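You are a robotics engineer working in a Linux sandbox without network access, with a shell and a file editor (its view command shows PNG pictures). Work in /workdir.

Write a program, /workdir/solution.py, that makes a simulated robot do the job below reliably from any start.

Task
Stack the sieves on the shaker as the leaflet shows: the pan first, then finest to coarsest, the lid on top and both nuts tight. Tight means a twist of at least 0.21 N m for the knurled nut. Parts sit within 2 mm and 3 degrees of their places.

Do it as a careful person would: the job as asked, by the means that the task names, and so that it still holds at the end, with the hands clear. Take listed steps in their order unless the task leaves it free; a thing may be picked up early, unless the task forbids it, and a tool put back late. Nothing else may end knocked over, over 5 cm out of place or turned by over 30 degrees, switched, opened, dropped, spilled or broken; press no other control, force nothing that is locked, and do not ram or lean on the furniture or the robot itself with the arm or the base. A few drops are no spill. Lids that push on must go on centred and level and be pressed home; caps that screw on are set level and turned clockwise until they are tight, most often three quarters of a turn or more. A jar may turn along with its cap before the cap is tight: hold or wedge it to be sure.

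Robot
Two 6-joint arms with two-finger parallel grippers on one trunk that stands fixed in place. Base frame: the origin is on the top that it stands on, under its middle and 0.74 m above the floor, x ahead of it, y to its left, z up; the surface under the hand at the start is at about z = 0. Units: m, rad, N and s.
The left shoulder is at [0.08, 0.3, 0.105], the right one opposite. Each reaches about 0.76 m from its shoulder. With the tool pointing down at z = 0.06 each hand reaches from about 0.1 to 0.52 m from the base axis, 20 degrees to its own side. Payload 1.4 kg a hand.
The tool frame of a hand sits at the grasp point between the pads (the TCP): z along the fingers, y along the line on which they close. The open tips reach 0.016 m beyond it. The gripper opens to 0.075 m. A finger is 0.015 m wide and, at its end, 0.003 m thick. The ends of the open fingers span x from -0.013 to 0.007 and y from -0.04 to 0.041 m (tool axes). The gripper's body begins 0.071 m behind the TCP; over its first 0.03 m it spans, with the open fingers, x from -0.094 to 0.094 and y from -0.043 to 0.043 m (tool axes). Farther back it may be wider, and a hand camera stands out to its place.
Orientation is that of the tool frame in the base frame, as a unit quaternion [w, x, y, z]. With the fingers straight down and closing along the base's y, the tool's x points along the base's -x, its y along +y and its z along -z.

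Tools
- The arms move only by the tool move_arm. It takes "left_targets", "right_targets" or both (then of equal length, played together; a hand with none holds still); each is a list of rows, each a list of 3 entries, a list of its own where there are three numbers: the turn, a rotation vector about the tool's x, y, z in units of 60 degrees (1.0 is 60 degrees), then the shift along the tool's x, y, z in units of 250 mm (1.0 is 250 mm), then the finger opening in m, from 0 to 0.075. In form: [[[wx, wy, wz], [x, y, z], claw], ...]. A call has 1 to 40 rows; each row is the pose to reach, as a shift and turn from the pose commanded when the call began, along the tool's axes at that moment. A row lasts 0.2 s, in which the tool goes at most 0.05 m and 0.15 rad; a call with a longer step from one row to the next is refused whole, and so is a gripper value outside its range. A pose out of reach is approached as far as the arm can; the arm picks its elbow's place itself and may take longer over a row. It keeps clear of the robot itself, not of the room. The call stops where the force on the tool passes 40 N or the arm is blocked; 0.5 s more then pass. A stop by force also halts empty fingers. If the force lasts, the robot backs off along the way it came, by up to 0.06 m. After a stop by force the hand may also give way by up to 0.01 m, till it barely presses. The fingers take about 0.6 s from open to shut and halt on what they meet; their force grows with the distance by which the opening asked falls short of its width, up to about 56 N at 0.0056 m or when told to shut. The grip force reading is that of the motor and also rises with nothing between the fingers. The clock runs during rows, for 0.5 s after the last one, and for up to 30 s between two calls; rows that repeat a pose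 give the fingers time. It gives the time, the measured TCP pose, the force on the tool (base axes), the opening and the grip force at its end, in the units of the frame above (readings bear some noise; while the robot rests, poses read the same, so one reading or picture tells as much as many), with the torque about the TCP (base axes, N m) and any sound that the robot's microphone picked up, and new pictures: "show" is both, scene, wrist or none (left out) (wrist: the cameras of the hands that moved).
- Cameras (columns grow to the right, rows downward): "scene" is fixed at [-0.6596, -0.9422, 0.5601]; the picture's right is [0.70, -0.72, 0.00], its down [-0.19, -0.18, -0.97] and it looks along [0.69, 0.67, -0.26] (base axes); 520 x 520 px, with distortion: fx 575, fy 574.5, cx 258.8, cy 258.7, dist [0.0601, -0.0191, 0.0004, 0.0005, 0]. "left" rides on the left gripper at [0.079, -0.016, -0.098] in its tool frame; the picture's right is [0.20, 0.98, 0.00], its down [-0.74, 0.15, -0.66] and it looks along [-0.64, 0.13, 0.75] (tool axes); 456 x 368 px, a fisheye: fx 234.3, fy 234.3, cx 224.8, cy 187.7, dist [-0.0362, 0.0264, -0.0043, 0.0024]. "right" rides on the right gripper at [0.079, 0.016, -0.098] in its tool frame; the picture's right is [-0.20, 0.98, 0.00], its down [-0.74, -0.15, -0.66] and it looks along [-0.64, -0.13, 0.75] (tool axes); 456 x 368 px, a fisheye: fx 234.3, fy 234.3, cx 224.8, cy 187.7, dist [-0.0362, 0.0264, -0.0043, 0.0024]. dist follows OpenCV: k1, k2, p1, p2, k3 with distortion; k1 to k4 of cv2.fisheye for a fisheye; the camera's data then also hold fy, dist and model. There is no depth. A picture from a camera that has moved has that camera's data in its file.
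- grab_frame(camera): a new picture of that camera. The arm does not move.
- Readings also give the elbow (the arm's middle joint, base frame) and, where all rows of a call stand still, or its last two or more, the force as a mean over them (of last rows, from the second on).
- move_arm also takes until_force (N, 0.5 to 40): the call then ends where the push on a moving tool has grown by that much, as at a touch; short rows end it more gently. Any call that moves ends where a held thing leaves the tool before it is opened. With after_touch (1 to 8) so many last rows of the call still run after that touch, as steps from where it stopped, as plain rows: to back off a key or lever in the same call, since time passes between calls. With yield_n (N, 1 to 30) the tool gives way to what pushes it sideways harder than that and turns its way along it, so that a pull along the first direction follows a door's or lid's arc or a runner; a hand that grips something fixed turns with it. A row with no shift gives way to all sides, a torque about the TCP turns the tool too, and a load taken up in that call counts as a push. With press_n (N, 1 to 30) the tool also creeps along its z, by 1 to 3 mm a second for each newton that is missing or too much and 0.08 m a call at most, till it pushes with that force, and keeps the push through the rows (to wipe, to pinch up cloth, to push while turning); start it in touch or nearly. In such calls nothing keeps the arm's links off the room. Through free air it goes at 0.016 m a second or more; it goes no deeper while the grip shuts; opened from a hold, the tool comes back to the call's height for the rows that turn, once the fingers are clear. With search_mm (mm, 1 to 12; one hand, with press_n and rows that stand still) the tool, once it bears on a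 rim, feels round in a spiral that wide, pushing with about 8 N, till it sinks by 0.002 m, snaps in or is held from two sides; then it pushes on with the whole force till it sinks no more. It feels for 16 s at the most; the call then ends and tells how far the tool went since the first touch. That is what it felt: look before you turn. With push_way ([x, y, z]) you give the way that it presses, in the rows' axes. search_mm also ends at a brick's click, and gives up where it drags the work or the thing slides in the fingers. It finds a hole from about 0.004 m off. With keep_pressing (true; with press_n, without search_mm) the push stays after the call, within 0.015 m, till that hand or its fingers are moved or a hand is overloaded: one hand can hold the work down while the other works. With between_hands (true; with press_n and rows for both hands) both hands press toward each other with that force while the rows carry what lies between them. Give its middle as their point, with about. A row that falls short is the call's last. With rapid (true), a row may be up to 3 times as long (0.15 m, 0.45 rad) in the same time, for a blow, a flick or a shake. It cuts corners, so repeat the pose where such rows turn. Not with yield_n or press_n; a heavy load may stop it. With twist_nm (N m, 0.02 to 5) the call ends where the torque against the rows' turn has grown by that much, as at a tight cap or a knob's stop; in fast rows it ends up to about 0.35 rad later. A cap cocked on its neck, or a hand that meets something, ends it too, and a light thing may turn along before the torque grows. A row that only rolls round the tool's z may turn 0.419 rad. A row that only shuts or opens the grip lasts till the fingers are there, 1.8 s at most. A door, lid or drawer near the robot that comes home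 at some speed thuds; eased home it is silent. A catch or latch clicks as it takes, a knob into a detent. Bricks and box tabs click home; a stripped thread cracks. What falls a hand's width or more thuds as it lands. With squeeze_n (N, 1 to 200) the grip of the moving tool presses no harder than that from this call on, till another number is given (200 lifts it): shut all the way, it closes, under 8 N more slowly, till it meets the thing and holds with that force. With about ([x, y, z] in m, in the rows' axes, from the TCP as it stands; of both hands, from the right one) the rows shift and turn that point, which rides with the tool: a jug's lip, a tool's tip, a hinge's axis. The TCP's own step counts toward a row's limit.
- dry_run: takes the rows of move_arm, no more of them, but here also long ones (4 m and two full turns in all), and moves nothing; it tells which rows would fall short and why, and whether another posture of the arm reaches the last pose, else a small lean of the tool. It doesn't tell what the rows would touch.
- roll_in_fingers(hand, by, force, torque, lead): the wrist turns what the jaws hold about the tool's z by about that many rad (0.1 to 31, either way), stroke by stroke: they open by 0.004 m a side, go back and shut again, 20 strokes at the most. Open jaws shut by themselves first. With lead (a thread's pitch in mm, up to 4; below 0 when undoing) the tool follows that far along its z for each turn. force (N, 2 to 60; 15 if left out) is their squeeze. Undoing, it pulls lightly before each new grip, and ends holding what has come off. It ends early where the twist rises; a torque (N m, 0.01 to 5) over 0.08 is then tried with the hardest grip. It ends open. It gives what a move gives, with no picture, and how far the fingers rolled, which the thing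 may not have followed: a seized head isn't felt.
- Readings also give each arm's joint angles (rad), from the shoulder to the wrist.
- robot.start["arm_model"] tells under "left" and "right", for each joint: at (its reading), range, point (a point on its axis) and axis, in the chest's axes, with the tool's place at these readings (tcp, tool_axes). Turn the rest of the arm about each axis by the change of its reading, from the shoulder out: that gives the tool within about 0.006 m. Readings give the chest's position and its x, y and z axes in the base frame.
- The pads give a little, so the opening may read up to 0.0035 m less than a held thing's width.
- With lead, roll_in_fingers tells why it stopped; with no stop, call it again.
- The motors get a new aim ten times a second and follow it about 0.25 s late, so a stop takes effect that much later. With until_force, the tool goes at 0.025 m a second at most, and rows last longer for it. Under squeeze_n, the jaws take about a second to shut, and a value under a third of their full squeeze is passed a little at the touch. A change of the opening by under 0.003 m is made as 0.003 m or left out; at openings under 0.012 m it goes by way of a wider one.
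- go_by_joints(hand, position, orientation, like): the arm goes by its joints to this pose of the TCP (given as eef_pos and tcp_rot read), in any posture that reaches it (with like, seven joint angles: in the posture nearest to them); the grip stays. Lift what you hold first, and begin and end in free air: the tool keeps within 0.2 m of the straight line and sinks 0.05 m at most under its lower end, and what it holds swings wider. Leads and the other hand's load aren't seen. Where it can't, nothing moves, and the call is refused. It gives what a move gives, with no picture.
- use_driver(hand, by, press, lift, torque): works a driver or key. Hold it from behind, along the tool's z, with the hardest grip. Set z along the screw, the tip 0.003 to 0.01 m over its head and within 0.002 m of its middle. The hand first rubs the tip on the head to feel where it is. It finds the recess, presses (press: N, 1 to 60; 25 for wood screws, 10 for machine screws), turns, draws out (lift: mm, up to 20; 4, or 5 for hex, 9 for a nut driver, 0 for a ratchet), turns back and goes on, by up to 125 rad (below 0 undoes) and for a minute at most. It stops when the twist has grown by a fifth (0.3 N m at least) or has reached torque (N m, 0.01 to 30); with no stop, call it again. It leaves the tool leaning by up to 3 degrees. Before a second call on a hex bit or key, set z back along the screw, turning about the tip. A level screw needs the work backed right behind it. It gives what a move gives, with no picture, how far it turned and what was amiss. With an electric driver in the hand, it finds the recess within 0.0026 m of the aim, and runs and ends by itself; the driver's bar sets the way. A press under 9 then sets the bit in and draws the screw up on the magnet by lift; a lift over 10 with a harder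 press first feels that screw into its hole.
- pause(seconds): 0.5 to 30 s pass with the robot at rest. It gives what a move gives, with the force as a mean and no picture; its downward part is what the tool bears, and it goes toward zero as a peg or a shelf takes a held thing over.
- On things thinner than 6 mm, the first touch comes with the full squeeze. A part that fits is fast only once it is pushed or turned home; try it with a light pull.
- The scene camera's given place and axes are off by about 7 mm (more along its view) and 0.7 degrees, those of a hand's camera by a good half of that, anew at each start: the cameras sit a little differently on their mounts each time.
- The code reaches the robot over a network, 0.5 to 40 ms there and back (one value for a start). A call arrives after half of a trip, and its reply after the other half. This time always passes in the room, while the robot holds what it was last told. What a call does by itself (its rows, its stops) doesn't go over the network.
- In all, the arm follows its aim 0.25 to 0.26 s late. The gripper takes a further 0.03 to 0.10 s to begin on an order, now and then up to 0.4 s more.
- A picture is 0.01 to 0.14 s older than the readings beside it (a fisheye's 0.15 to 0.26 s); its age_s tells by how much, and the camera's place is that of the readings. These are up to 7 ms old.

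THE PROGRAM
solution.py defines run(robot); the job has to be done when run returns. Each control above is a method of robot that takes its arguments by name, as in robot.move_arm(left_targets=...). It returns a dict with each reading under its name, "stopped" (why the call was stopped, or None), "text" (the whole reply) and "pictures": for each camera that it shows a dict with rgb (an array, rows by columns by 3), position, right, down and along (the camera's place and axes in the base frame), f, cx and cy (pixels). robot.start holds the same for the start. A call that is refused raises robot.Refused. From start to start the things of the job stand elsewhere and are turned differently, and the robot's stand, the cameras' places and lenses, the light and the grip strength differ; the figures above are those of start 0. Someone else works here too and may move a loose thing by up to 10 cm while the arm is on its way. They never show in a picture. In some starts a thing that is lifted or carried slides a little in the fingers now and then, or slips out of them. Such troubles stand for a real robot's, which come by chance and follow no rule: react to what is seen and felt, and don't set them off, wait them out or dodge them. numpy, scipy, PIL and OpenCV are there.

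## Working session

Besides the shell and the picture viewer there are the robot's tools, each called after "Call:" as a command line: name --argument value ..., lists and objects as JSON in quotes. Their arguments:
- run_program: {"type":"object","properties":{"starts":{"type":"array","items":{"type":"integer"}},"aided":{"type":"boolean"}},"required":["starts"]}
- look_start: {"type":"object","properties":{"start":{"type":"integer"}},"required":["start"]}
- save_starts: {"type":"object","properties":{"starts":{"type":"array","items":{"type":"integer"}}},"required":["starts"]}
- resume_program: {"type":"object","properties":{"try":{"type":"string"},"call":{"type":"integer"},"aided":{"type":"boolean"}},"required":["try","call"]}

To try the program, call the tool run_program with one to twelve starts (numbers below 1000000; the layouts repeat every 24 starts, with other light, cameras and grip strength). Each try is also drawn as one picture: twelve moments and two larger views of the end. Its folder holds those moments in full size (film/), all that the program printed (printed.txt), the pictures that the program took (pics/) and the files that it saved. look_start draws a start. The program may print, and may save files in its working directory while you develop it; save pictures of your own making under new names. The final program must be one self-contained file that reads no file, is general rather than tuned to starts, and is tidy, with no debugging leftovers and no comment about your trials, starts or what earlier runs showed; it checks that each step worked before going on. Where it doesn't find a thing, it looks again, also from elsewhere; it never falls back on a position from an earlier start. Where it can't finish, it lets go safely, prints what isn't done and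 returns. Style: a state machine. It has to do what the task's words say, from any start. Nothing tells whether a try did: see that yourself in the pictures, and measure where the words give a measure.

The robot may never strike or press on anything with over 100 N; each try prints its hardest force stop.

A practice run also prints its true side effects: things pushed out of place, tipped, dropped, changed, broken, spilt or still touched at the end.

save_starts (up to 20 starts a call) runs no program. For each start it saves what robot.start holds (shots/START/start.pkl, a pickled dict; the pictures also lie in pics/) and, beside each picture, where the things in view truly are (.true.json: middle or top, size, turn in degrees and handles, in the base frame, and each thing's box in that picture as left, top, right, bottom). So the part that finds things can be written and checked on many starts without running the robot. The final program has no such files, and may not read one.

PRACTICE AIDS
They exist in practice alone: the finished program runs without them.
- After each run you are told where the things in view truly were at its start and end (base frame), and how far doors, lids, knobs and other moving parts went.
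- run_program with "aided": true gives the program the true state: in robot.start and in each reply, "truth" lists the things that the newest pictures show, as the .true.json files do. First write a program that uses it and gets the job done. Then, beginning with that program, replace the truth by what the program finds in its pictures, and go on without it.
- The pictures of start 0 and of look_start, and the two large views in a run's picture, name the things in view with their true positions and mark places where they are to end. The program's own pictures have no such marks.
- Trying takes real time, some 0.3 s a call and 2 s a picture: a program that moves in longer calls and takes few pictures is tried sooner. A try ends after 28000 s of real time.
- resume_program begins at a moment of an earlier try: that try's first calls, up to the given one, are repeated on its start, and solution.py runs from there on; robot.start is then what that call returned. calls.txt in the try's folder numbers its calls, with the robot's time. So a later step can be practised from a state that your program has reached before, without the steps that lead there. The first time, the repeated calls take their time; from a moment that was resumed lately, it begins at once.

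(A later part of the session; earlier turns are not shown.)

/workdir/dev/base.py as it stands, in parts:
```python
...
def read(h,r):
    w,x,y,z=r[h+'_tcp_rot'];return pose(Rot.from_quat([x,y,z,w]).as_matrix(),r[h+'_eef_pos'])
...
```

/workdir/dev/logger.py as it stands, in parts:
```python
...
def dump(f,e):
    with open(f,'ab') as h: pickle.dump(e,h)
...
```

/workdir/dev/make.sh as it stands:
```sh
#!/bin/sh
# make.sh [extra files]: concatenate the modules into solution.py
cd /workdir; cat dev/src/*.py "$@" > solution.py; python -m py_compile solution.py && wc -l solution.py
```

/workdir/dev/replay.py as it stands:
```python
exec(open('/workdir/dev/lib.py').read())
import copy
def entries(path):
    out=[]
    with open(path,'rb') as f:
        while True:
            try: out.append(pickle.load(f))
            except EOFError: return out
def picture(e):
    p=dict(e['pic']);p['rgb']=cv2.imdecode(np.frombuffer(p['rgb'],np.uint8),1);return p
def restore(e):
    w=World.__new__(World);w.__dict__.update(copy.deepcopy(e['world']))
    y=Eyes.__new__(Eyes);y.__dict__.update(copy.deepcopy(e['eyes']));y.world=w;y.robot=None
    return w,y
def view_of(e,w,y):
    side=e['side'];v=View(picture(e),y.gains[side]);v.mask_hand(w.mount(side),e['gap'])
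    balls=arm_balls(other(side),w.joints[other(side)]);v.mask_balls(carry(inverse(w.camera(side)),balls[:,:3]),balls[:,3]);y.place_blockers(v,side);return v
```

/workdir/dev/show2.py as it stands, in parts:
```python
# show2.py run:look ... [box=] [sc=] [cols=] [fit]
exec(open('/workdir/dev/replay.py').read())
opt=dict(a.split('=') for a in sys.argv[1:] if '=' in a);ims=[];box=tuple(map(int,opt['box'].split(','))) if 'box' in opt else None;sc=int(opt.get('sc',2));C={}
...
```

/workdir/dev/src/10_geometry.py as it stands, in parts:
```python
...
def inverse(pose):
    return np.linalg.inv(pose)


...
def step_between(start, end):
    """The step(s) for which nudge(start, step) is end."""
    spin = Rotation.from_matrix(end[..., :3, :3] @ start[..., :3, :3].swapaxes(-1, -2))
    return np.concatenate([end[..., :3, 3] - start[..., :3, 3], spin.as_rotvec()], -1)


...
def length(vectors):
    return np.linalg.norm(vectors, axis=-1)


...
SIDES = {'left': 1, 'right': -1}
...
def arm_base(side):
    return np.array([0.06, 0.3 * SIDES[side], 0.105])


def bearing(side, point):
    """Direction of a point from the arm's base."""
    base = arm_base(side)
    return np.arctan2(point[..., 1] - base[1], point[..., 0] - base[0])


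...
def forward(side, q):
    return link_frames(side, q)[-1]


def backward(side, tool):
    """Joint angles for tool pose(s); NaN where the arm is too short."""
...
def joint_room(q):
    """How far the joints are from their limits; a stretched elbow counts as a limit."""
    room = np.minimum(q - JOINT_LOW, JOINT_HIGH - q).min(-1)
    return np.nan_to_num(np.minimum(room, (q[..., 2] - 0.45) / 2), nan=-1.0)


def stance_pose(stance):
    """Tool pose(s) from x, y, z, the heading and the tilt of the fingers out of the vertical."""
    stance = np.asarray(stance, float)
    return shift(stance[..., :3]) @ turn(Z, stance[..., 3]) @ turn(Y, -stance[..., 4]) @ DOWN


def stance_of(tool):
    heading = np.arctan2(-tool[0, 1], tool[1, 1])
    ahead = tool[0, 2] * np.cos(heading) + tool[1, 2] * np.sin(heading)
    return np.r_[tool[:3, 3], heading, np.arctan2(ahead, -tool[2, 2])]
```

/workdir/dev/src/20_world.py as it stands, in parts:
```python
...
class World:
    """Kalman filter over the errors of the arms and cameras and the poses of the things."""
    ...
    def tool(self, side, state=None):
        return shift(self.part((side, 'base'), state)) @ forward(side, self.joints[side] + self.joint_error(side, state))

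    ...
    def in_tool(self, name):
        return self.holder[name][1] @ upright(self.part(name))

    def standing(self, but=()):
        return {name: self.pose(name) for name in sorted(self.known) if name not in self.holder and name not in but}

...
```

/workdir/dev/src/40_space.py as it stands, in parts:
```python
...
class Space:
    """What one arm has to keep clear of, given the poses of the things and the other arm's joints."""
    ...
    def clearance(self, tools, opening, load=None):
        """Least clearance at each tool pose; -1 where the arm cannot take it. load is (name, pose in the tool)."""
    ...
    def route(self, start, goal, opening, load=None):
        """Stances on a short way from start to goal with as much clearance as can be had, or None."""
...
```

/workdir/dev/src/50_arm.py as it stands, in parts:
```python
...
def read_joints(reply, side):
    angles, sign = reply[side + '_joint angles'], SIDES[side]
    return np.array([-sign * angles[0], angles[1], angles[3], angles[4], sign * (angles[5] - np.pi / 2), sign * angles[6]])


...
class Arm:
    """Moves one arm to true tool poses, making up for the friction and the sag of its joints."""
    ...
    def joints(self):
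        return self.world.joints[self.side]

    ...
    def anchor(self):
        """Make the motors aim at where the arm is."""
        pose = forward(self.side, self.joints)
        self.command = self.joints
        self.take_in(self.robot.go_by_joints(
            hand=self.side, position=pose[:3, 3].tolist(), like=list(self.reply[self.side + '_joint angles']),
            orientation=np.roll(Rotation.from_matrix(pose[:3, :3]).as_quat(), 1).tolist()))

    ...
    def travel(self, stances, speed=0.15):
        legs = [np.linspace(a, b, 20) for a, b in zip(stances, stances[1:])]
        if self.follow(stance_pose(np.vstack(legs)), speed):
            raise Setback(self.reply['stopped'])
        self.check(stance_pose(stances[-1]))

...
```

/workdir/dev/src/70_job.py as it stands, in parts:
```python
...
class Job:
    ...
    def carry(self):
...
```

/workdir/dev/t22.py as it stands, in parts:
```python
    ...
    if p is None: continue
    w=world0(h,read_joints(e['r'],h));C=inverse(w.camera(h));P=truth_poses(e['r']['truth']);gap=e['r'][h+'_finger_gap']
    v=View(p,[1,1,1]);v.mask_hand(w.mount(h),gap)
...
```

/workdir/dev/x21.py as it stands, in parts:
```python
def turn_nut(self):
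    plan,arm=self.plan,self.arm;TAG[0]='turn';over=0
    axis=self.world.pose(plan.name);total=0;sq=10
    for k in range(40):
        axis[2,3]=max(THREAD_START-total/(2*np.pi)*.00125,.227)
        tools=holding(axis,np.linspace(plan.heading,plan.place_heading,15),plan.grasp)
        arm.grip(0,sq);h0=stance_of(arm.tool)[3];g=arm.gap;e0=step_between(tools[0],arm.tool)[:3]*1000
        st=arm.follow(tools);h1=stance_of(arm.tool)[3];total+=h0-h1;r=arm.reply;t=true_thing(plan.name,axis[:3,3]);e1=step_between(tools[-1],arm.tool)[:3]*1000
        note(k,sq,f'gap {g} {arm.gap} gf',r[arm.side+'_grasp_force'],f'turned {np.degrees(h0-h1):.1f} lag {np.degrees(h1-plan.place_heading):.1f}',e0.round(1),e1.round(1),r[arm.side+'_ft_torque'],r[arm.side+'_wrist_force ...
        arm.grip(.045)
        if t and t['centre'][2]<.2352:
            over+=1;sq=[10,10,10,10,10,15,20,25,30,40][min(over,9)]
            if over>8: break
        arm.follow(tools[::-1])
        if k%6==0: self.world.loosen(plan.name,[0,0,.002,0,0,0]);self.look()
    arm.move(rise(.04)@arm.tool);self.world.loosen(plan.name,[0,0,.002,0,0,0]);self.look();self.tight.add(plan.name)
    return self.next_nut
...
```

View /workdir/view/a.png

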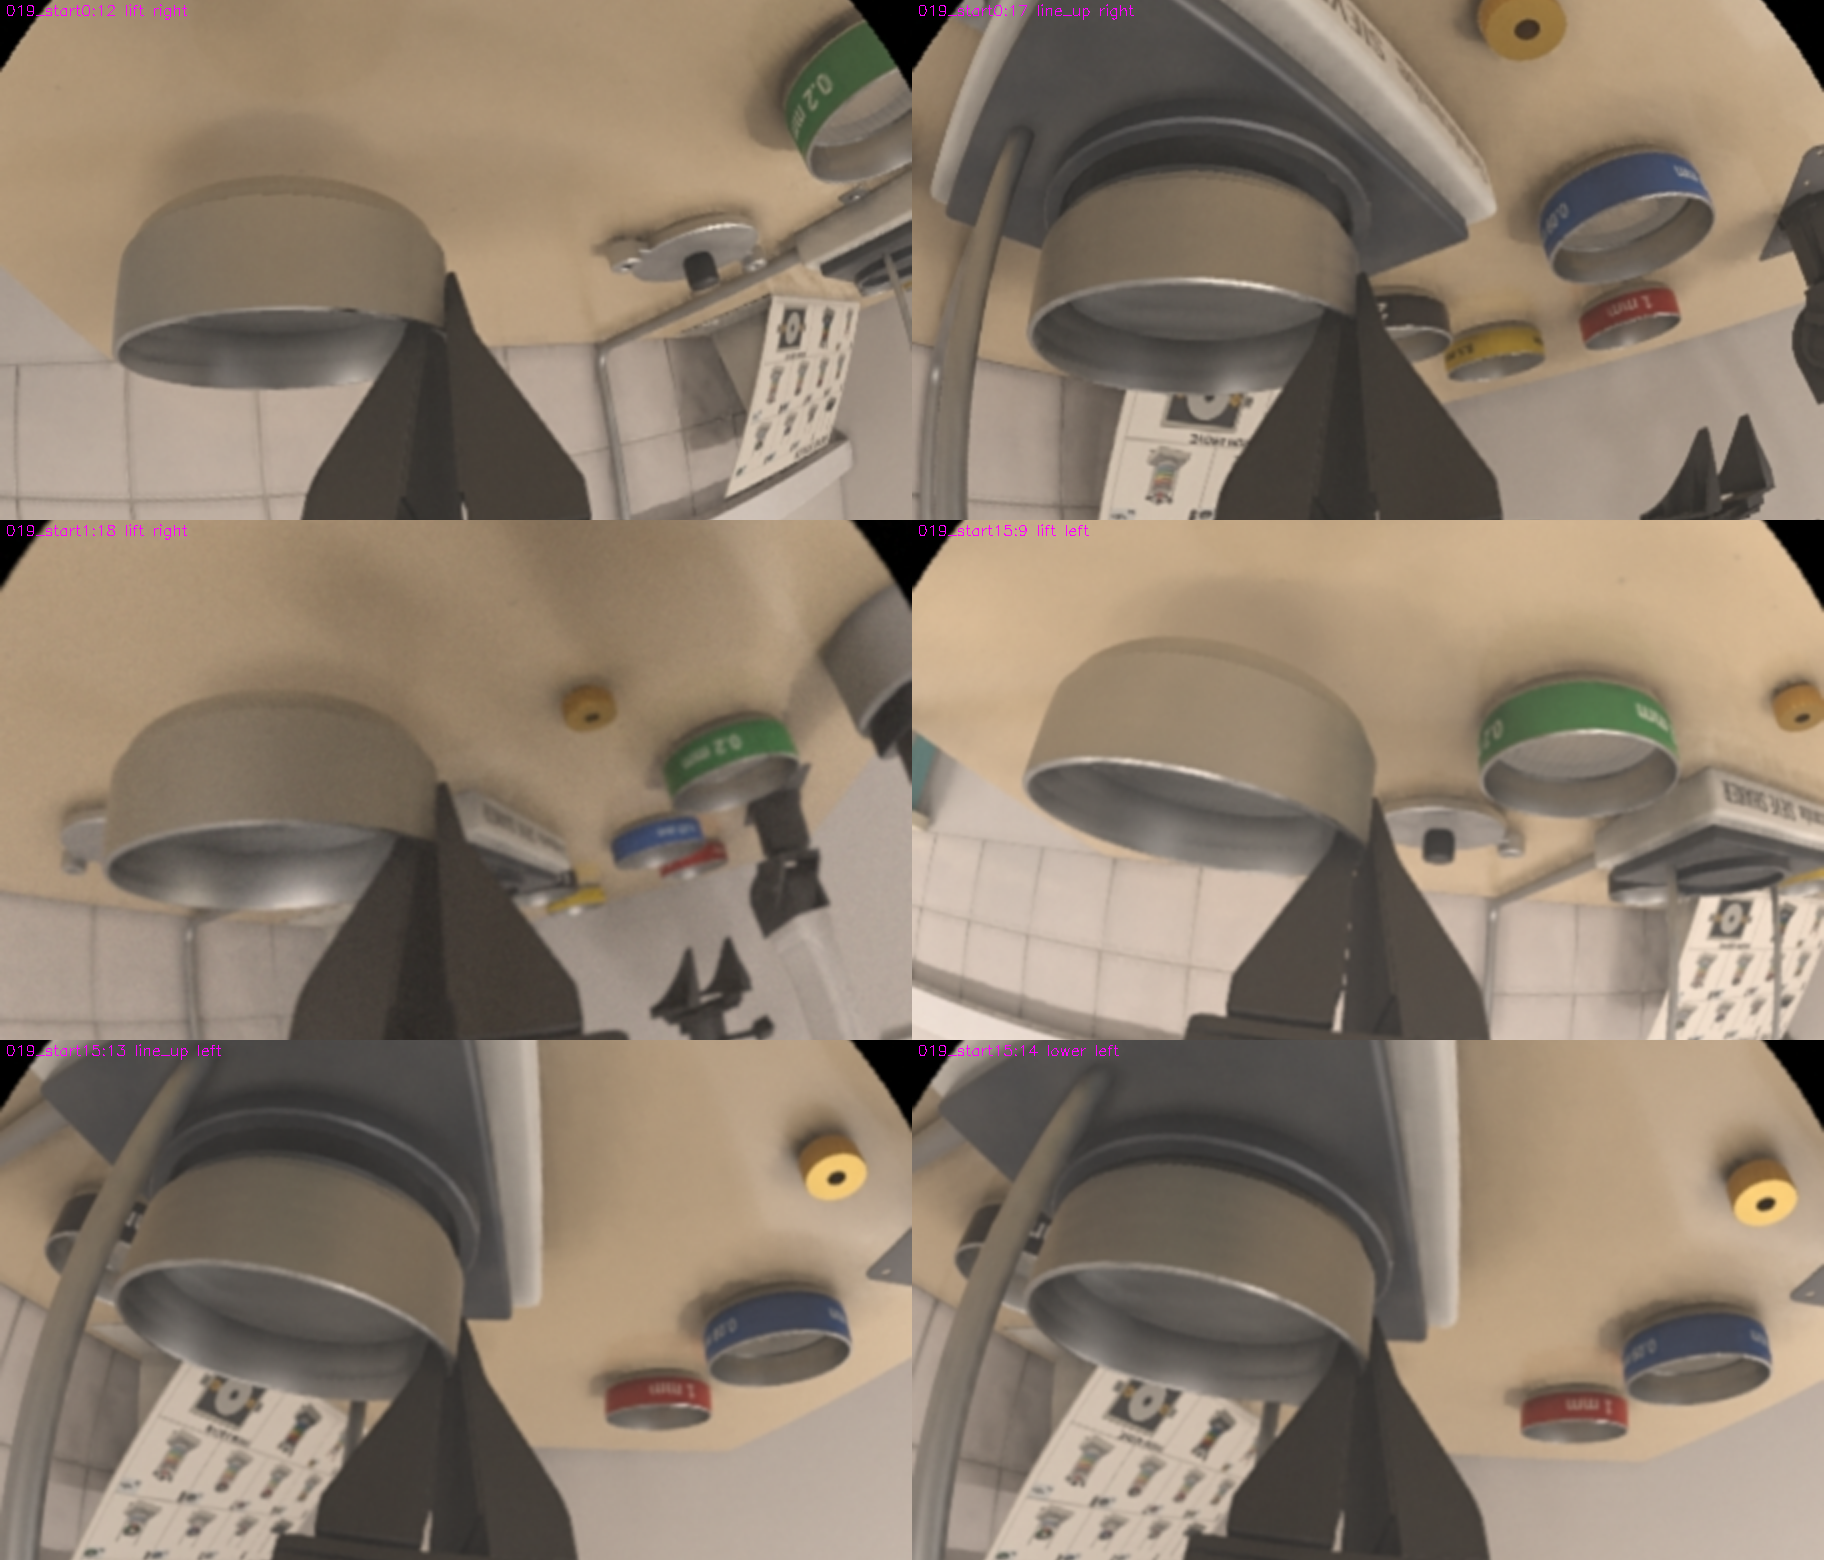

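```bash
cd /workdir && export OMP_NUM_THREADS=1 OPENBLAS_NUM_THREADS=1 && cat > dev/t36.py <<'EOF'
exec(open('/workdir/dev/replay.py').read())
R=entries('runs/019_start15/replies.pkl')
for r in R[-2:]:
    s=r['side'];print(r['tag'],r['text'][:300].replace('\n',' | '));print(read_joints(r,s),r['command'],stance_of(r['tool']))
print([k for k in R[-1]])
for st in (0,1,15,16):
    R=entries(f'runs/019_start{st}/replies.pkl');print(st)
    print(' gaps',[(r['side'][0],r[r['side']+'_finger_gap'],r[r['side']+'_grasp_force']) for a,r in zip(R[1:],R) if r['tag']=='take' and a['tag']!='take'])
    print(' sounds',{(r['tag'],str(r.get('sound') or r.get('sounds'))) for r in R if r.get('sound') or r.get('sounds') or 'thud' in r['text']})
    print(' heads',{r['text'].split('\n')[0][:90] for r in R if not r['text'].startswith('t:')})
EOF
python dev/t36.py | cut -c1-900
```

```text
approach t: 939.7 | left_eef_pos: [0.1439, 0.3436, 0.0888] | left_tcp_rot: [-0.077, -0.671, 0.735, -0.058] | left_wrist_force: [-0.6, -1.2, -1.2] | left_ft_torque: [0.05, -0.01, 0.04] | left_finger_gap: 0.0484 | left_grasp_force: 0.0 | left_joint angles: [-0.901, -0.421, 0.0, 2.349, 1.382, 1.482, 0.572] | left_elbow: [0.005
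[ 0.901  -0.421   2.349   1.382  -0.0888  0.572 ] [ 0.4019 -0.5885  2.392   1.2672  0.0408  0.6275] [ 0.1399  0.3502  0.0884  1.4284 -0.1587]
take t: 940.7 | left_eef_pos: [0.1444, 0.343, 0.0885] | left_tcp_rot: [-0.076, -0.666, 0.74, -0.057] | left_wrist_force: [-0.5, 0.6, 1.1] | left_ft_torque: [0.0, 0.03, -0.02] | left_finger_gap: 0.0484 | left_grasp_force: 0.1 | left_joint angles: [-0.888, -0.417, 0.0, 2.349, 1.381, 1.482, 0.569] | left_elbow: [0.0051, 0.
[ 0.888  -0.417   2.349   1.381  -0.0888  0.569 ] [ 0.9814 -0.398   2.3227  1.4253 -0.1185  0.5349] [ 0.1414  0.3505  0.0879  1.4117 -0.1546]
['stopped', 'text', 't', 'left_eef_pos', 'left_tcp_rot', 'left_wrist_force', 'left_ft_torque', 'left_finger_gap', 'left_grasp_force', 'left_joint angles', 'left_elbow', 'left hand out of reach, approached as far as the arm can', 'right_eef_pos', 'right_tcp_rot', 'right_wrist_force', 'right_ft_torque', 'right_finger_gap', 'right_grasp_force', 'right_joint angles', 'right_elbow', "left joints allow a turn about the tool's z of", 'chest position', 'chest axes', 'truth', 'side', 'tag', 'command', 'tool']
0
 gaps [('r', 0.0, 43.4), ('r', 0.003, 55.8), ('r', 0.0026, 55.8), ('r', 0.0026, 56.3), ('l', 0.0026, 54.9), ('l', 0.0026, 55.7), ('l', 0.0026, 56.4), ('r', 0.0251, 56.1), ('r', 0.0267, 27.7), ('l', 0.0267, 27.2), ('l', 0.0267, 28.5)]
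 sounds set()
 heads set()
1
 gaps [('r', 0.0029, 58.3), ('r', 0.0029, 57.7), ('r', 0.0029, 58.1), ('r', 0.0029, 57.7), ('r', 0.0029, 58.1), ('r', 0.0029, 57.5)]
 sounds set()
 heads set()
15
 gaps [('l', 0.0031, 57.1), ('l', 0.0027, 57.1), ('l', 0.0027, 56.7), ('l', 0.0031, 57.1), ('l', 0.0027, 56.6), ('l', 0.0027, 57.5), ('l', 0.0027, 57.1), ('l', 0.025, 56.6), ('l', 0.0265, 27.4), ('l', 0.0269, 27.1), ('l', 0.0269, 27.0), ('l', 0.0, 0.0)]
 sounds set()
 heads set()
16
 gaps [('r', 0.0029, 56.2)]
 sounds set()
 heads set()
```

```bash
cd /workdir && export OMP_NUM_THREADS=1 OPENBLAS_NUM_THREADS=1 && cat > dev/t36.py <<'EOF'
exec(open('/workdir/dev/replay.py').read())
R=entries('runs/019_start15/replies.pkl')
for r in R[-2:]:
    print({k:v for k,v in r.items() if 'reach' in k or 'allow' in k}); print([l for l in r['text'].split('\n') if ':' not in l[:22]])
from collections import Counter
for st in (0,1,15,16):
    R=entries(f'runs/019_start{st}/replies.pkl');base=set(R[0])
    print(st,Counter((k,r['tag']) for r in R for k in r if k not in base and 'allow' not in k))
    for r in R:
        if any('reach' in k for k in r):
            s=r['side'];print('  ',r['t'],r['tag'],[v for k,v in r.items() if 'reach' in k],read_joints(r,s),stance_of(r['tool']))
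EOF
python dev/t36.py | cut -c1-600; grep -n -B3 -A12 "could not be lined up" runs/019_start15/notes.txt | sed -e 's/ [a-z]\{3\}:[0-9.]*\/[0-9]*//g' | cut -c1-150 | head -24;  grep -n -B4 -A8 "no clear way" runs/019_start0/notes.txt | sed -e 's/ [a-z]\{3\}:[0-9.]*\/[0-9]*//g' | cut -c1-150 | head -40
```

```text
{'left hand out of reach, approached as far as the arm can': "row 7 (row 7: the arm would meet the robot's body; short by 0.006 m and 0.052 rad)", "left joints allow a turn about the tool's z of": [0.698, 0.0]}
["left hand out of reach, approached as far as the arm can: row 7 (row 7: the arm would meet the robot's body; short by 0.006 m and 0.052 rad)", "left joints allow a turn about the tool's z of: [0.698, 0.0]"]
{'left hand out of reach, approached as far as the arm can': "row 1 (row 1: the arm would meet the robot's body; short by 0.009 m and 0.035 rad)", "left joints allow a turn about the tool's z of": [0.698, 0.0]}
["left hand out of reach, approached as far as the arm can: row 1 (row 1: the arm would meet the robot's body; short by 0.009 m and 0.035 rad)", "left joints allow a turn about the tool's z of: [0.698, 0.0]"]
0 Counter({('left_mean force', 'carry'): 62, ('right_mean force', 'carry'): 62, ('left_mean force', 'lift'): 46, ('right_mean force', 'lift'): 46, ('left_mean force', 'line_up'): 41, ('right_mean force', 'line_up'): 41, ('left_mean force', 'take'): 22, ('right_mean force', 'take'): 22, ('left_mean force', 'let_go'): 18, ('right_mean force', 'let_go'): 18, ('left_mean force', 'approach'): 16, ('right_mean force', 'approach'): 16, ('left_mean force', 'draw_back'): 4, ('right_mean force', 'draw_back'): 4, ('left_mean force', 'survey'): 2, ('right_mean force', 'survey'): 2, ('left_mean force', 're
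1 Counter({('left_mean force', 'find'): 28, ('right_mean force', 'find'): 28, ('left_mean force', 'take'): 12, ('right_mean force', 'take'): 12, ('left_mean force', 'recover'): 12, ('right_mean force', 'recover'): 12, ('left_mean force', 'survey'): 11, ('right_mean force', 'survey'): 11, ('left_mean force', 'approach'): 7, ('right_mean force', 'approach'): 7, ('left_mean force', 'lift'): 6, ('right_mean force', 'lift'): 6, ('left_mean force', 'draw_back'): 4, ('right_mean force', 'draw_back'): 4, ('left_mean force', 'carry'): 1, ('right_mean force', 'carry'): 1})
15 Counter({('left_mean force', 'carry'): 34, ('right_mean force', 'carry'): 34, ('left_mean force', 'take'): 24, ('right_mean force', 'take'): 24, ('left_mean force', 'lift'): 18, ('right_mean force', 'lift'): 18, ('left_mean force', 'line_up'): 16, ('right_mean force', 'line_up'): 16, ('left_mean force', 'let_go'): 16, ('right_mean force', 'let_go'): 16, ('left_mean force', 'approach'): 12, ('right_mean force', 'approach'): 12, ('left_mean force', 'recover'): 8, ('right_mean force', 'recover'): 8, ('left_mean force', 'draw_back'): 5, ('right_mean force', 'draw_back'): 5, ('left_mean force', 
   926.5 take ["row 7 (row 7: the arm would meet the robot's body; short by 0.02 m and 0.052 rad)"] [ 0.407  -0.555   2.562   1.08    0.0402  0.628 ] [0.1641 0.329  0.0393 0.9875 0.0987]
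   939.7 approach ["row 7 (row 7: the arm would meet the robot's body; short by 0.006 m and 0.052 rad)"] [ 0.901  -0.421   2.349   1.382  -0.0888  0.572 ] [ 0.1399  0.3502  0.0884  1.4284 -0.1587]
   940.7 take ["row 1 (row 1: the arm would meet the robot's body; short by 0.009 m and 0.035 rad)"] [ 0.888  -0.417   2.349   1.381  -0.0888  0.569 ] [ 0.1414  0.3505  0.0879  1.4117 -0.1546]
16 Counter({('left_mean force', 'carry'): 36, ('right_mean force', 'carry'): 36, ('left_mean force', 'lift'): 34, ('right_mean force', 'lift'): 34, ('left_mean force', 'line_up'): 34, ('right_mean force', 'line_up'): 34, ('left_mean force', 'draw_back'): 4, ('right_mean force', 'draw_back'): 4, ('left_mean force', 'approach'): 2, ('right_mean force', 'approach'): 2, ('left_mean force', 'take'): 2, ('right_mean force', 'take'): 2})
199- 692.5 look104 l   | off -13.3,7.6 aside 15.5 up 37.0 lean 3.8 | true [0.356 0.317 0.262] yaw -90.0 tilt 4
200- 702.1 look105 l   | off -16.2,0.3 aside 16.5 up 35.4 lean 3.7 | true [0.353 0.31  0.26 ] yaw -90.0 tilt 3
201- 711.7 look106 l   | off -14.3,-6.7 aside 16.3 up 35.7 lean 4.0 | true [0.355 0.303 0.26 ] yaw -90.0 tilt 4
202: 711.7 EXC Setback('the lid could not be lined up')
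203- 711.7 > recover
204- 713.0 look107 l   | true [0.351 0.303 0.257] yaw -90.0 tilt 5
205- 713.0 > lift
206- 715.3 look108 l   | true [0.355 0.304 0.283] yaw -91.0 tilt 4
207- 715.3 > carry
208- 717.6 look109 l   | true [0.316 0.31  0.285] yaw -91.0 tilt 1
209- 722.1 > line_up
210- 722.1 look110 l   | off -1.2,1.8 aside 2.7 up 57.2 lean 1.1 | true [0.367 0.312 0.282] yaw -91.0 tilt 1
211- 733.2 look111 l   | off -0.6,-0.0 aside 1.0 up 45.1 lean 0.2 | true [0.367 0.31  0.27 ] yaw -90.0 tilt 0
212- 738.2 look112 l   | off 0.0,0.3 aside 0.3 up 44.5 lean 0.3 | true [0.368 0.31  0.269] yaw -90.0 tilt 0
213- 738.2 > lower
214- 751.3 look113 l   | off 0.7,-0.0 aside 0.8 up 0.0 lean 0.5 | true [0.368 0.31  0.225] yaw -90.0 tilt 1
129- 485.1 look69 r   | true [ 0.486 -0.186  0.019] yaw 100.0 tilt 0
130- 491.0 > lift
131- 493.4 look70 r   | true [ 0.475 -0.189  0.067] yaw 100.0 tilt 4
132- 493.4 > carry
133: 493.4 EXC Setback('there is no clear way')
134- 493.4 > recover
135- 516.2 look71 r   | true [ 0.474 -0.191  0.069] yaw 100.0 tilt 4
136- 516.2 > lift
137- 518.4 look72 r   | true [ 0.464 -0.193  0.074] yaw 99.0 tilt 8
138- 518.4 > carry
139: 518.4 EXC Setback('there is no clear way')
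140- 518.4 > recover
141- 545.3 look73 r   | true [ 0.464 -0.195  0.075] yaw 100.0 tilt 7
142- 545.3 > lift
143- 547.5 look74 r   | true [ 0.456 -0.197  0.079] yaw 100.0 tilt 10
144- 547.5 > carry
145: 547.5 EXC Setback('there is no clear way')
146- 547.5 > recover
147- 568.0 look75 r   | true [ 0.455 -0.198  0.078] yaw 99.0 tilt 10
148- 568.0 > lift
149- 570.0 look76 r   | true [ 0.447 -0.2    0.08 ] yaw 99.0 tilt 12
150- 570.0 > carry
151: 570.0 EXC Setback('there is no clear way')
152- 570.0 > recover
153- 591.2 look77 r   | true [ 0.447 -0.201  0.081] yaw 99.0 tilt 12
154- 591.2 > lift
155- 593.7 look78 r   | true [ 0.44  -0.203  0.081] yaw 99.0 tilt 14
156- 593.7 > carry
157- 617.1 look79 r   | true [0.309 0.004 0.262] yaw 90.0 tilt 5
158- 622.1 > line_up
159- 622.1 look80 r   | off -7.1,-5.9 aside 9.4 up 44.2 lean 3.6 | true [0.361 0.006 0.269] yaw 90.0 tilt 4
```

```bash
cd /workdir && export OMP_NUM_THREADS=1 OPENBLAS_NUM_THREADS=1 && cat > dev/t37.py <<'EOF'
exec(open('/workdir/dev/replay.py').read())
rows=[]
for st in (0,15,16):
    R=entries(f'runs/019_start{st}/replies.pkl')
    for a,r,n in zip(R,R[1:],R[2:]):
        s=r['side']
        if n['side']!=s or r['command'] is None or abs(r['t']-a['t']-4.6)>.35 or r['tag'] not in('take','line_up') or s+'_mean force' in r and 0: continue
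        q=read_joints(r,s);gap=r[s+'_finger_gap'];kind='none' if r['tag']=='take' else 'ring' if gap<.004 else 'lid' if gap<.0258 else 'nut'
        T=forward(s,q);c=T[:3,3].copy()
        tr=[t for t in r['truth'] if length(np.array(t['centre'])-c)<.07 and t['centre'][2]>.03]
        if kind!='none' and tr: c=np.array(max(tr,key=lambda t:t['centre'][2])['centre'])+(c-r['tool'][:3,3])
        loc=carry(inverse(T),[c])
        J=np.array([(carry(forward(s,q+1e-6*e),loc)[0,2]-c[2])/1e-6 for e in np.eye(6)])
        rows.append((st,s,kind,np.degrees(q-n['command']),J,q,r['t']))
for key in sorted({(r[0],r[1],r[2]) for r in rows}):
    a=[r for r in rows if r[:3]==key];d=np.array([r[3] for r in a]);print(key,len(a),d.mean(0).round(2),d.std(0).round(2),np.mean([r[4] for r in a],0).round(3))
pickle.dump(rows,open('dev/sag.pkl','wb'))
for r in rows:
    if r[2]=='none': print(r[0],r[1][0],r[3].round(2),r[5].round(2))
EOF
python dev/t37.py | cut -c1-200
```

```text
(0, 'left', 'none') 10 [-0.09  0.11  0.16  0.19  0.01  0.1 ] [0.06 0.17 0.13 0.18 0.11 0.1 ] [ 0.    -0.336 -0.301 -0.068  0.012 -0.002]
(0, 'left', 'nut') 50 [0.02 0.3  0.21 0.44 0.03 0.09] [0.07 0.14 0.2  0.12 0.09 0.07] [-0.    -0.345 -0.304 -0.089 -0.     0.   ]
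(0, 'left', 'ring') 9 [ 0.02  0.54  0.57  0.98 -0.23  0.25] [0.06 0.14 0.15 0.06 0.12 0.08] [ 0.    -0.393 -0.339 -0.093  0.026 -0.023]
(0, 'right', 'lid') 3 [-0.02  0.59  1.04  2.59 -0.32  0.19] [0.05 0.39 0.25 0.5  0.17 0.09] [ 0.    -0.406 -0.36  -0.136  0.015 -0.008]
(0, 'right', 'none') 9 [0.01 0.09 0.14 0.13 0.01 0.07] [0.07 0.2  0.11 0.17 0.07 0.1 ] [-0.    -0.359 -0.305 -0.066  0.022 -0.001]
(0, 'right', 'nut') 2 [0.04 0.29 0.21 0.46 0.01 0.  ] [0.06 0.07 0.06 0.1  0.09 0.  ] [-0.    -0.363 -0.348 -0.125  0.005 -0.007]
(0, 'right', 'ring') 9 [-0.    0.66  0.6   0.94  0.25 -0.14] [0.07 0.12 0.1  0.06 0.09 0.06] [ 0.    -0.409 -0.35  -0.099 -0.018  0.02 ]
(15, 'left', 'lid') 11 [-0.07  0.56  1.36  5.47 -0.21  0.27] [0.12 0.22 0.46 2.26 0.74 0.94] [ 0.    -0.278 -0.357 -0.136  0.003  0.001]
(15, 'left', 'none') 21 [ 0.    0.11  0.22  0.13 -0.01  0.06] [0.13 0.17 0.14 0.21 0.09 0.15] [-0.    -0.288 -0.297 -0.061  0.002  0.001]
(15, 'left', 'nut') 3 [-0.01  0.18  0.28  0.45 -0.02  0.16] [0.03 0.04 0.04 0.03 0.04 0.04] [ 0.    -0.295 -0.335 -0.114  0.006  0.001]
(15, 'left', 'ring') 25 [ 0.05  0.46  0.47  0.86 -0.37 -0.17] [0.11 0.11 0.13 0.21 0.22 0.16] [-0.    -0.285 -0.331 -0.082  0.027  0.021]
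(16, 'right', 'none') 2 [ 0.11 -0.05  0.2   0.16  0.17 -0.03] [0.15 0.12 0.08 0.17 0.02 0.1 ] [-0.    -0.198 -0.258 -0.021 -0.055 -0.001]
(16, 'right', 'ring') 71 [ 0.05  0.55  0.59  1.21  0.   -0.23] [0.11 0.12 0.14 0.14 0.08 0.1 ] [-0.    -0.342 -0.362 -0.115  0.001  0.025]
0 r [ 0.04  0.27 -0.03  0.29  0.    0.12] [-0.38  0.05  2.1   0.71  0.53  0.97]
0 r [ 0.12  0.18  0.29 -0.01 -0.11 -0.04] [-0.52  0.22  1.91  0.7   0.5   0.92]
0 r [-0.09 -0.03  0.05  0.06  0.05  0.02] [-0.52  0.25  1.96  0.61  0.51  0.92]
0 r [ 0.09  0.17  0.21 -0.04  0.    0.14] [1.21 0.49 1.5  0.62 0.39 0.58]
0 r [-0.06 -0.29 -0.    0.48 -0.08  0.23] [1.2  0.52 1.57 0.55 0.39 0.57]
0 r [ 0.05  0.28  0.23 -0.09 -0.01 -0.02] [ 0.13 -0.5   2.52  0.71  0.47  0.78]
0 l [-0.    0.06  0.22  0.1  -0.05 -0.03] [0.01 0.05 2.13 0.44 0.25 0.31]
0 l [-0.22 -0.04  0.14  0.3   0.01  0.03] [0.01 0.09 2.2  0.33 0.26 0.31]
0 l [-0.09 -0.01  0.04  0.25 -0.15  0.27] [ 0.06 -0.17  2.28  0.83  0.59  1.13]
0 l [-0.03  0.44  0.14  0.28 -0.08  0.15] [ 0.07 -0.12  2.36  0.72  0.59  1.13]
0 l [-0.09  0.11  0.23 -0.15  0.04  0.02] [-0.16  0.07  2.08  0.55 -0.41 -0.75]
0 l [-0.11  0.13  0.28  0.29  0.07 -0.04] [-0.16  0.12  2.15  0.47 -0.42 -0.74]
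0 r [-0.09  0.27  0.13  0.03  0.07  0.2 ] [0.07 0.34 1.83 0.41 0.65 0.75]
0 r [ 0.02  0.19  0.14  0.23  0.03 -0.02] [ 1.23  0.22  1.92  0.58 -0.63 -1.06]
0 r [-0.02 -0.18  0.25  0.17  0.12  0.03] [ 1.23  0.27  2.    0.52 -0.63 -1.07]
0 l [-0.1   0.4  -0.05  0.08 -0.1   0.05] [-1.18  0.63  1.38  0.63  0.51  0.65]
0 l [-0.1  -0.08  0.33  0.29 -0.06  0.21] [-1.18  0.65  1.46  0.56  0.5   0.66]
0 l [ 0.    0.01  0.33 -0.    0.13  0.19] [-0.28  0.01  2.24  0.36 -0.4  -0.6 ]
0 l [-0.14  0.1  -0.01  0.5   0.24  0.13] [-0.28  0.07  2.29  0.27 -0.4  -0.6 ]
15 l [-0.03  0.33  0.26  0.   -0.04  0.1 ] [-1.17  0.14  2.    0.71  0.53  1.04]
15 l [ 0.06  0.06  0.31  0.36  0.06 -0.07] [-1.16  0.17  2.06  0.61  0.53  1.04]
15 l [-0.12  0.41  0.2  -0.05 -0.03  0.28] [ 1.58 -0.41  2.46  0.8  -0.55 -1.  ]
15 l [-0.26  0.21  0.03 -0.02  0.2   0.03] [ 1.58 -0.37  2.54  0.69 -0.55 -1.02]
15 l [ 0.1   0.33  0.03  0.03 -0.17 -0.17] [-0.77 -0.2   2.32  0.73  0.54  1.09]
15 l [0.08 0.12 0.16 0.15 0.08 0.21] [ 0.75  0.18  2.07  0.13 -0.14 -0.1 ]
15 l [-0.1   0.04  0.32  0.63  0.16  0.17] [ 0.75  0.22  2.13  0.04 -0.15 -0.11]
15 l [-0.02  0.08  0.49 -0.11  0.    0.03] [ 0.76  0.17  2.1   0.13 -0.16 -0.12]
15 l [ 0.   -0.2   0.24  0.4  -0.17 -0.03] [ 0.76  0.21  2.14  0.04 -0.16 -0.12]
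15 l [ 0.05  0.24  0.27 -0.05  0.    0.03] [ 1.45  0.11  2.04  0.5  -0.4  -0.59]
15 l [ 0.04 -0.05  0.17  0.49  0.11 -0.04] [ 1.45  0.15  2.1   0.42 -0.4  -0.6 ]
15 l [ 0.02  0.31  0.14  0.13 -0.13  0.11] [-0.09  0.7   1.25  0.75  0.65  0.96]
15 l [-0.04 -0.13  0.04  0.39  0.    0.1 ] [-0.1   0.71  1.32  0.68  0.66  0.95]
15 l [ 0.13  0.16  0.56 -0.23 -0.1  -0.02] [-0.58  0.26  1.99  0.09  0.29  0.32]
15 l [ 0.06 -0.15  0.37  0.17 -0.04 -0.06] [-0.58  0.3   2.04  0.02  0.29  0.33]
15 l [-0.22  0.31  0.16  0.15  0.01  0.41] [-0.96 -0.58  2.6   0.8   0.64  1.18]
15 l [ 0.03  0.12  0.27  0.08 -0.03 -0.09] [ 0.27 -0.52  2.52  1.09  0.05  0.74]
15 l [-0.09 -0.13  0.19  0.05  0.01  0.17] [ 0.26 -0.49  2.6   0.98  0.05  0.74]
15 l [ 0.09  0.09 -0.04  0.11 -0.06  0.01] [ 0.26 -0.51  2.51  1.09  0.05  0.75]
15 l [-0.04  0.11  0.19  0.07  0.06  0.32] [ 0.26 -0.48  2.6   0.98  0.06  0.75]
15 l [ 0.37  0.03  0.23 -0.05 -0.05 -0.16] [ 0.26 -0.52  2.52  1.09  0.05  0.74]
16 r [-0.04 -0.16  0.27 -0.01  0.19 -0.13] [ 0.06 -0.25  2.34  0.92 -0.58 -1.39]
16 r [0.26 0.07 0.12 0.32 0.16 0.07] [ 0.06 -0.2   2.42  0.81 -0.58 -1.38]
```

```bash
cd /workdir && export OMP_NUM_THREADS=1 OPENBLAS_NUM_THREADS=1 && cat > dev/t38.py <<'EOF'
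exec(open('/workdir/dev/replay.py').read())
for st in (0,15,16):
    E=entries(f'runs/019_start{st}/log.pkl');last=None;cnt=0
    for k,e in enumerate(E):
        for n in e['world']['holder']:
            if n not in e['fits']: continue
            w,y=restore(e);P=inverse(e['tool'])@e['after'][n];P0=w.in_tool(n)
            new=(n,)!=last or E[k-1]['tag']=='take';cnt=0 if new else cnt+1;last=(n,)
            if new: print(st,k,n,e['side'][0],'prior',(P0[:3,3]*1000).round(1),P0[:3,2].round(3))
            if new or (e['tag']=='lower' and cnt<14) or cnt==3: print('      ',k,e['tag'],(P[:3,3]*1000).round(1),P[:3,2].round(3),'%.2f'%e['fits'][n]['score'])
EOF
python dev/t38.py | cut -c1-200
```

```text
0 12 pan r prior [ 16.4 -49.8  28.8] [-0.584 -0.004 -0.811]
       12 lift [ 16.1 -50.2  28.1] [-0.584  0.005 -0.812] 0.75
       15 line_up [ 14.8 -49.   30.6] [-0.507  0.004 -0.862] 0.77
       18 lower [ 14.4 -49.7  30.6] [-0.507  0.013 -0.862] 0.80
0 22 blue sieve r prior [ 20.1 -49.2  32.2] [-0.589 -0.009 -0.808]
       22 lift [ 18.6 -49.8  31.9] [-0.587 -0.001 -0.81 ] 0.74
       25 line_up [ 18.6 -49.6  31.5] [-0.586 -0.003 -0.81 ] 0.79
       27 lower [ 18.6 -49.7  31.4] [-0.587 -0.002 -0.809] 0.77
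0 31 green sieve r prior [ 15.1 -50.9  27.2] [-0.581 -0.003 -0.814]
       31 lift [ 15.2 -50.6  25.7] [-0.584  0.025 -0.811] 0.72
       34 line_up [ 14.9 -50.2  25.5] [-0.579  0.023 -0.815] 0.74
       36 lower [ 14.9 -50.2  25.4] [-0.578  0.023 -0.815] 0.77
0 41 yellow sieve l prior [15.5 51.3 27.7] [-0.582  0.    -0.813]
       41 lift [16.5 50.3 26.9] [-0.581 -0.007 -0.814] 0.77
       44 line_up [16.6 49.4 26.5] [-0.579  0.001 -0.815] 0.82
       47 lower [16.4 49.5 26.6] [-0.578 -0.    -0.816] 0.84
0 51 red sieve l prior [15.1 51.  26.3] [-0.583  0.003 -0.812]
       51 lift [15.5 50.2 26.1] [-0.58  -0.004 -0.815] 0.80
       54 line_up [15.7 49.8 25.9] [-0.581 -0.003 -0.814] 0.83
       56 lower [15.5 49.9 25.9] [-0.579 -0.004 -0.815] 0.82
0 60 black sieve l prior [14.2 51.2 27.5] [-0.58  -0.    -0.815]
       60 lift [15.5 50.  26. ] [-0.58  -0.01  -0.814] 0.82
       63 line_up [15.4 50.  26.1] [-0.578 -0.009 -0.816] 0.83
       65 lower [15.5 49.9 25.9] [-0.578 -0.011 -0.816] 0.78
0 70 lid r prior [23.5  0.6 28.3] [-0.749 -0.004 -0.663]
       70 lift [24.2  0.3 28.7] [-0.748 -0.005 -0.664] 0.65
       73 recover [24.1 -0.1 29.1] [-0.745  0.005 -0.667] 0.68
0 91 first nut r prior [13.  -4.3 21.3] [-0.65   0.021 -0.759]
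       91 lift [13.6 -0.2 19.8] [-0.664  0.019 -0.747] 0.55
       94 line_up [13.  -0.1 20.8] [-0.674  0.003 -0.738] 0.69
       95 lower [12.8 -0.2 21.1] [-0.681  0.001 -0.732] 0.56
0 100 second nut l prior [10.3  0.  21.7] [-0.648 -0.005 -0.762]
       100 lift [ 9.7  0.3 22.2] [-0.66   0.001 -0.751] 0.59
       103 line_up [ 8.1  0.5 24.3] [-0.64   0.008 -0.768] 0.72
       106 lower [ 8.   0.6 24.4] [-0.636  0.004 -0.771] 0.74
       111 lower [ 8.2  0.6 24.1] [-0.637  0.001 -0.771] 0.67
0 261 second nut l prior [ 9.3  0.3 19. ] [-0.641  0.001 -0.767]
       261 lift [ 8.2  0.5 19.6] [-0.643 -0.015 -0.766] 0.68
       264 line_up [ 6.3  0.8 22.1] [-0.621 -0.005 -0.783] 0.71
       266 lower [ 5.7  0.9 22.8] [-0.617 -0.005 -0.787] 0.69
       270 lower [ 5.4  1.2 23.1] [-0.614 -0.008 -0.789] 0.69
       274 lower [ 5.7  0.9 22.8] [-0.622 -0.005 -0.783] 0.70
15 9 pan l prior [ 16.2 -51.2  28. ] [-0.583 -0.001 -0.813]
       9 lift [ 15.1 -50.6  27.4] [-0.581  0.004 -0.814] 0.76
       12 line_up [ 14.9 -49.9  27.5] [-0.528  0.009 -0.849] 0.73
       14 lower [ 14.6 -50.2  26.9] [-0.527  0.021 -0.85 ] 0.75
       19 lower [ 15.1 -49.8  27.9] [-0.536  0.008 -0.844] 0.76
15 50 blue sieve l prior [ 15.6 -53.7  28.1] [-0.58   0.012 -0.814]
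       50 lift [ 16.  -50.   27.8] [-0.58   0.001 -0.814] 0.84
       53 line_up [ 16.2 -50.   28. ] [-0.583  0.001 -0.812] 0.73
       54 lower [ 16.2 -50.1  28. ] [-0.585  0.002 -0.811] 0.72
15 58 green sieve l prior [ 15.4 -50.9  28.4] [-0.583 -0.005 -0.812]
       58 lift [ 15.5 -50.3  27. ] [-0.582  0.007 -0.813] 0.83
       61 line_up [ 15.5 -50.1  26.9] [-0.581  0.006 -0.814] 0.74
       63 lower [ 15.7 -50.1  26.8] [-0.582  0.007 -0.813] 0.77
15 71 yellow sieve l prior [ 20.5 -50.8  26.4] [-0.706 -0.    -0.709]
       71 lift [ 21.1 -50.   26.2] [-0.705  0.005 -0.709] 0.74
       74 line_up [ 21.2 -49.7  26.2] [-0.703  0.001 -0.711] 0.70
       76 lower [ 21.1 -49.8  26.1] [-0.703  0.003 -0.711] 0.70
15 80 red sieve l prior [ 16.1 -51.4  28.7] [-0.581  0.005 -0.814]
       80 lift [ 15.6 -50.2  27.9] [-0.582  0.011 -0.813] 0.83
       83 line_up [ 15.1 -50.   31. ] [-0.527  0.007 -0.85 ] 0.85
       85 lower [ 14.9 -50.2  31.1] [-0.527  0.01  -0.85 ] 0.83
15 89 black sieve l prior [21.3 51.7 27.3] [-0.707 -0.006 -0.707]
       89 lift [21.4 50.7 27.2] [-0.707 -0.012 -0.707] 0.76
       92 line_up [20.  50.  29.3] [-0.653 -0.004 -0.757] 0.78
       94 lower [20.1 50.  29.3] [-0.655 -0.007 -0.756] 0.74
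15 98 lid l prior [24.6  1.  28.1] [-0.749 -0.002 -0.662]
       98 lift [24.3  0.  28.3] [-0.75   0.002 -0.661] 0.71
       101 line_up [26.4  0.1 29.5] [-0.746 -0.    -0.666] 0.70
15 117 first nut l prior [ 9.9  1.9 18.9] [-0.648 -0.009 -0.761]
       117 lift [ 9.7  0.6 19.2] [-0.648 -0.013 -0.762] 0.72
       120 line_up [ 7.9  0.6 21.6] [-0.642  0.005 -0.767] 0.63
       122 lower [ 7.5  0.6 22.1] [-0.638 -0.001 -0.77 ] 0.62
       126 lower [ 7.6  0.7 22. ] [-0.635 -0.004 -0.773] 0.60
16 7 pan r prior [ 14.  -50.3  27.7] [-0.58  -0.007 -0.815]
       7 lift [ 14.  -51.8  27.9] [-0.577  0.    -0.816] 0.68
       10 line_up [ 14.5 -53.1  28.5] [-0.585  0.017 -0.811] 0.72
       12 lower [ 13.7 -55.1  29.8] [-0.587  0.022 -0.809] 0.72
       16 lower [ 12.9 -56.8  31. ] [-0.588  0.028 -0.808] 0.72
       20 lower [ 12.5 -57.4  31.3] [-0.589  0.032 -0.808] 0.71
```

```bash
cd /workdir && export OMP_NUM_THREADS=1 OPENBLAS_NUM_THREADS=1 && grep "approach lid" runs/019_start0/notes.txt; cat > dev/t39.py <<'EOF'
exec(open('/workdir/dev/replay.py').read())
E=entries('runs/019_start0/log.pkl');w,y=restore(E[70]);side='right'
sp=Space(w,side,w.standing());tool=w.tool(side);load=('lid',w.in_tool('lid'));st=stance_of(tool)
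goal=stance_of(E[79]['tool']);print(st,goal,w.joints[side],joint_room(w.joints[side]))
print(sp.clearance(stance_pose([st,goal]),.025,load),sp.clearance(stance_pose([st,goal]),.025))
for d in ([0,0,.01,0,0],[0,0,.03,0,0],[-.02,0,0,0,0],[-.02,0,.02,0,0],[-.05,0,.03,0,0]): print(d,sp.clearance(stance_pose([st+d]),.025,load))
print(sp.clearance(stance_pose(np.linspace(st,goal,20)),.025,load))
t=time.time();print(sp.route(st,goal,.025,load),time.time()-t)
EOF
python dev/t39.py
```

```text
 467.3 > approach lid right tilt 0.84 h 1.05->0.87 ease 1.00 0 None
[ 0.4813 -0.198   0.0846  1.0388  0.7959] [ 0.3161 -0.0018  0.2811  0.8686  0.7494] [0.072  0.314  1.737  0.62   0.6418 0.742 ] 0.6435000000000001
[0.0057 0.0283] [0.0301 0.0546]
[0, 0, 0.01, 0, 0] [0.0157]
[0, 0, 0.03, 0, 0] [0.0357]
[-0.02, 0, 0, 0, 0] [0.0057]
[-0.02, 0, 0.02, 0, 0] [0.0257]
[-0.05, 0, 0.03, 0, 0] [0.0357]
[ 0.0057  0.0159  0.0261  0.036   0.0426  0.0314  0.0184  0.0049 -0.0081 -0.021  -0.0172 -0.0269 -0.017  -0.0216 -0.0224 -0.0126 -0.0097  0.0035  0.0169  0.0283]
None 24.110121250152588
```

```bash
cd /workdir && cat > dev/x22.py <<'EOF'
import pickle
def run(robot):
    w=World({s:read_joints(robot.start,s) for s in SIDES});a=Arm(robot,w,'left');a.anchor()
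    a.travel(np.array([stance_of(a.tool),[.3,.3,.15,0,.2]]));rng=np.random.default_rng(0);out=[]
    while len(out)<330:
        kind=len(out)%3;z=rng.choice([.02,.03,.05,.09,.13,.17]);tilt=rng.uniform(-.25,.8);op=float(rng.choice([.028,.048,.075]))
        if kind<2:
            b=rng.uniform(-1.9,1.4);P=arm_base('left')[:2]+np.outer(np.linspace(.26,.06,30),[np.cos(b),np.sin(b)])
        else:
            b=rng.uniform(-.6,1.1);P=np.outer(np.linspace(.26,.06,30),[np.cos(b),np.sin(b)])
        h=bearing('left',P)+rng.uniform(-1.7,1.7);S=np.c_[P,np.full(30,z),h,np.full(30,tilt)];T=stance_pose(S)
        room=joint_room(backward('left',T));n=np.argmax(np.r_[room,-1]<.03)
        if n<8: continue
        T=T[:n];moves=inverse(forward('left',a.command))@T
        rows=[[(s[3:]/(np.pi/3)).tolist(),(s[:3]/.25).tolist(),op] for s in step_between(np.eye(4),moves)]
        try: r=robot.dry_run(left_targets=rows);t=r['text']
        except robot.Refused as e: t='REFUSED '+str(e)
        out.append((S[:n],op,t))
    pickle.dump(out,open('dry.pkl','wb'))
    for o in out[:6]: print(o[2][:300])
EOF
./dev/make.sh dev/x22.py
```

```text
1781 solution.py
```

Call:
run_program --starts '[0]' --aided true

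```text
start 0: the program ran to its end; ended at 12 s after 332 calls; force stops 0; side effects: none; picture: runs/020_start0/film.png
truly, at the start (base frame, m): sieve pan middle [0.405, -0.407, 0.017], turned 177.0 degrees; blue sieve middle [0.236, 0.183, 0.017], turned -61.0 degrees; green sieve middle [0.299, -0.246, 0.017], turned -84.0 degrees; yellow sieve middle [0.392, 0.381, 0.017], turned -91.0 degrees; red sieve middle [0.248, 0.393, 0.017], turned -2.0 degrees; black sieve middle [0.432, 0.231, 0.017], turned -131.0 degrees; clamp lid middle [0.486, -0.186, 0.019], turned 100.0 degrees; knurled nut middle [0.3, -0.147, 0.008], turned -75.0 degrees; knurled nut middle [0.25, 0.032, 0.008], turned -48.0 degrees; leaflet middle [0.67, 0.312, 0.133], turned -90.0 degrees
truly, at the end (base frame, m): sieve pan middle [0.405, -0.407, 0.017], turned 177.0 degrees; blue sieve middle [0.236, 0.183, 0.017], turned -61.0 degrees; green sieve middle [0.299, -0.246, 0.017], turned -84.0 degrees; yellow sieve middle [0.392, 0.381, 0.017], turned -91.0 degrees; red sieve middle [0.248, 0.393, 0.017], turned -2.0 degrees; black sieve middle [0.432, 0.231, 0.017], turned -131.0 degrees; clamp lid middle [0.486, -0.186, 0.019], turned 100.0 degrees; knurled nut middle [0.3, -0.147, 0.008], turned -75.0 degrees; knurled nut middle [0.25, 0.032, 0.008], turned -48.0 degrees; leaflet middle [0.67, 0.312, 0.133], turned -90.0 degrees
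left hand would fall short: row 21, 22, 23, 24, 25, 26, 27 (row 21: the arm would meet the robot's body; short by 0.009 m and 0.0 rad; no clear posture reaches the last pose from here)
left hand would fall short: row 23, 24, 25, 26, 27, 28, 29, 30 (row 23: the arm would meet the robot's body; short by 0.006 m and 0.0 rad; no clear posture reaches the last pose from here)
left hand would fall short: row 24, 25, 26, 27, 28, 29, 30 (row 24: the arm would meet the robot's body; short by 0.004 m and 0.017 rad; no clear posture reaches the last pose from here)
left hand would fall short: row 28, 29, 30 (row 28: the arm would meet the robot's body; short by 0.007 m and 0.0 rad; no clear posture reaches the last pose from here)
left hand would fall short: row 16, 17, 18, 19, 20, 21, 22, 23, 24, 25, 26, 27, 28, 29, 30 (row 16: the arm would meet the robot's body; short by 0.006 m and 0.0 rad; no clear posture reaches the last pose from here)
left hand would fall short: row 26, 27, 28, 29, 30 (row 26: the arm would meet the robot's body; short by 0.008 m and 0.035 rad; no clear posture reaches the last pose from here; it does with the tool turned by [0.192, 0.436, -0.227] rad about the base axes)
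```

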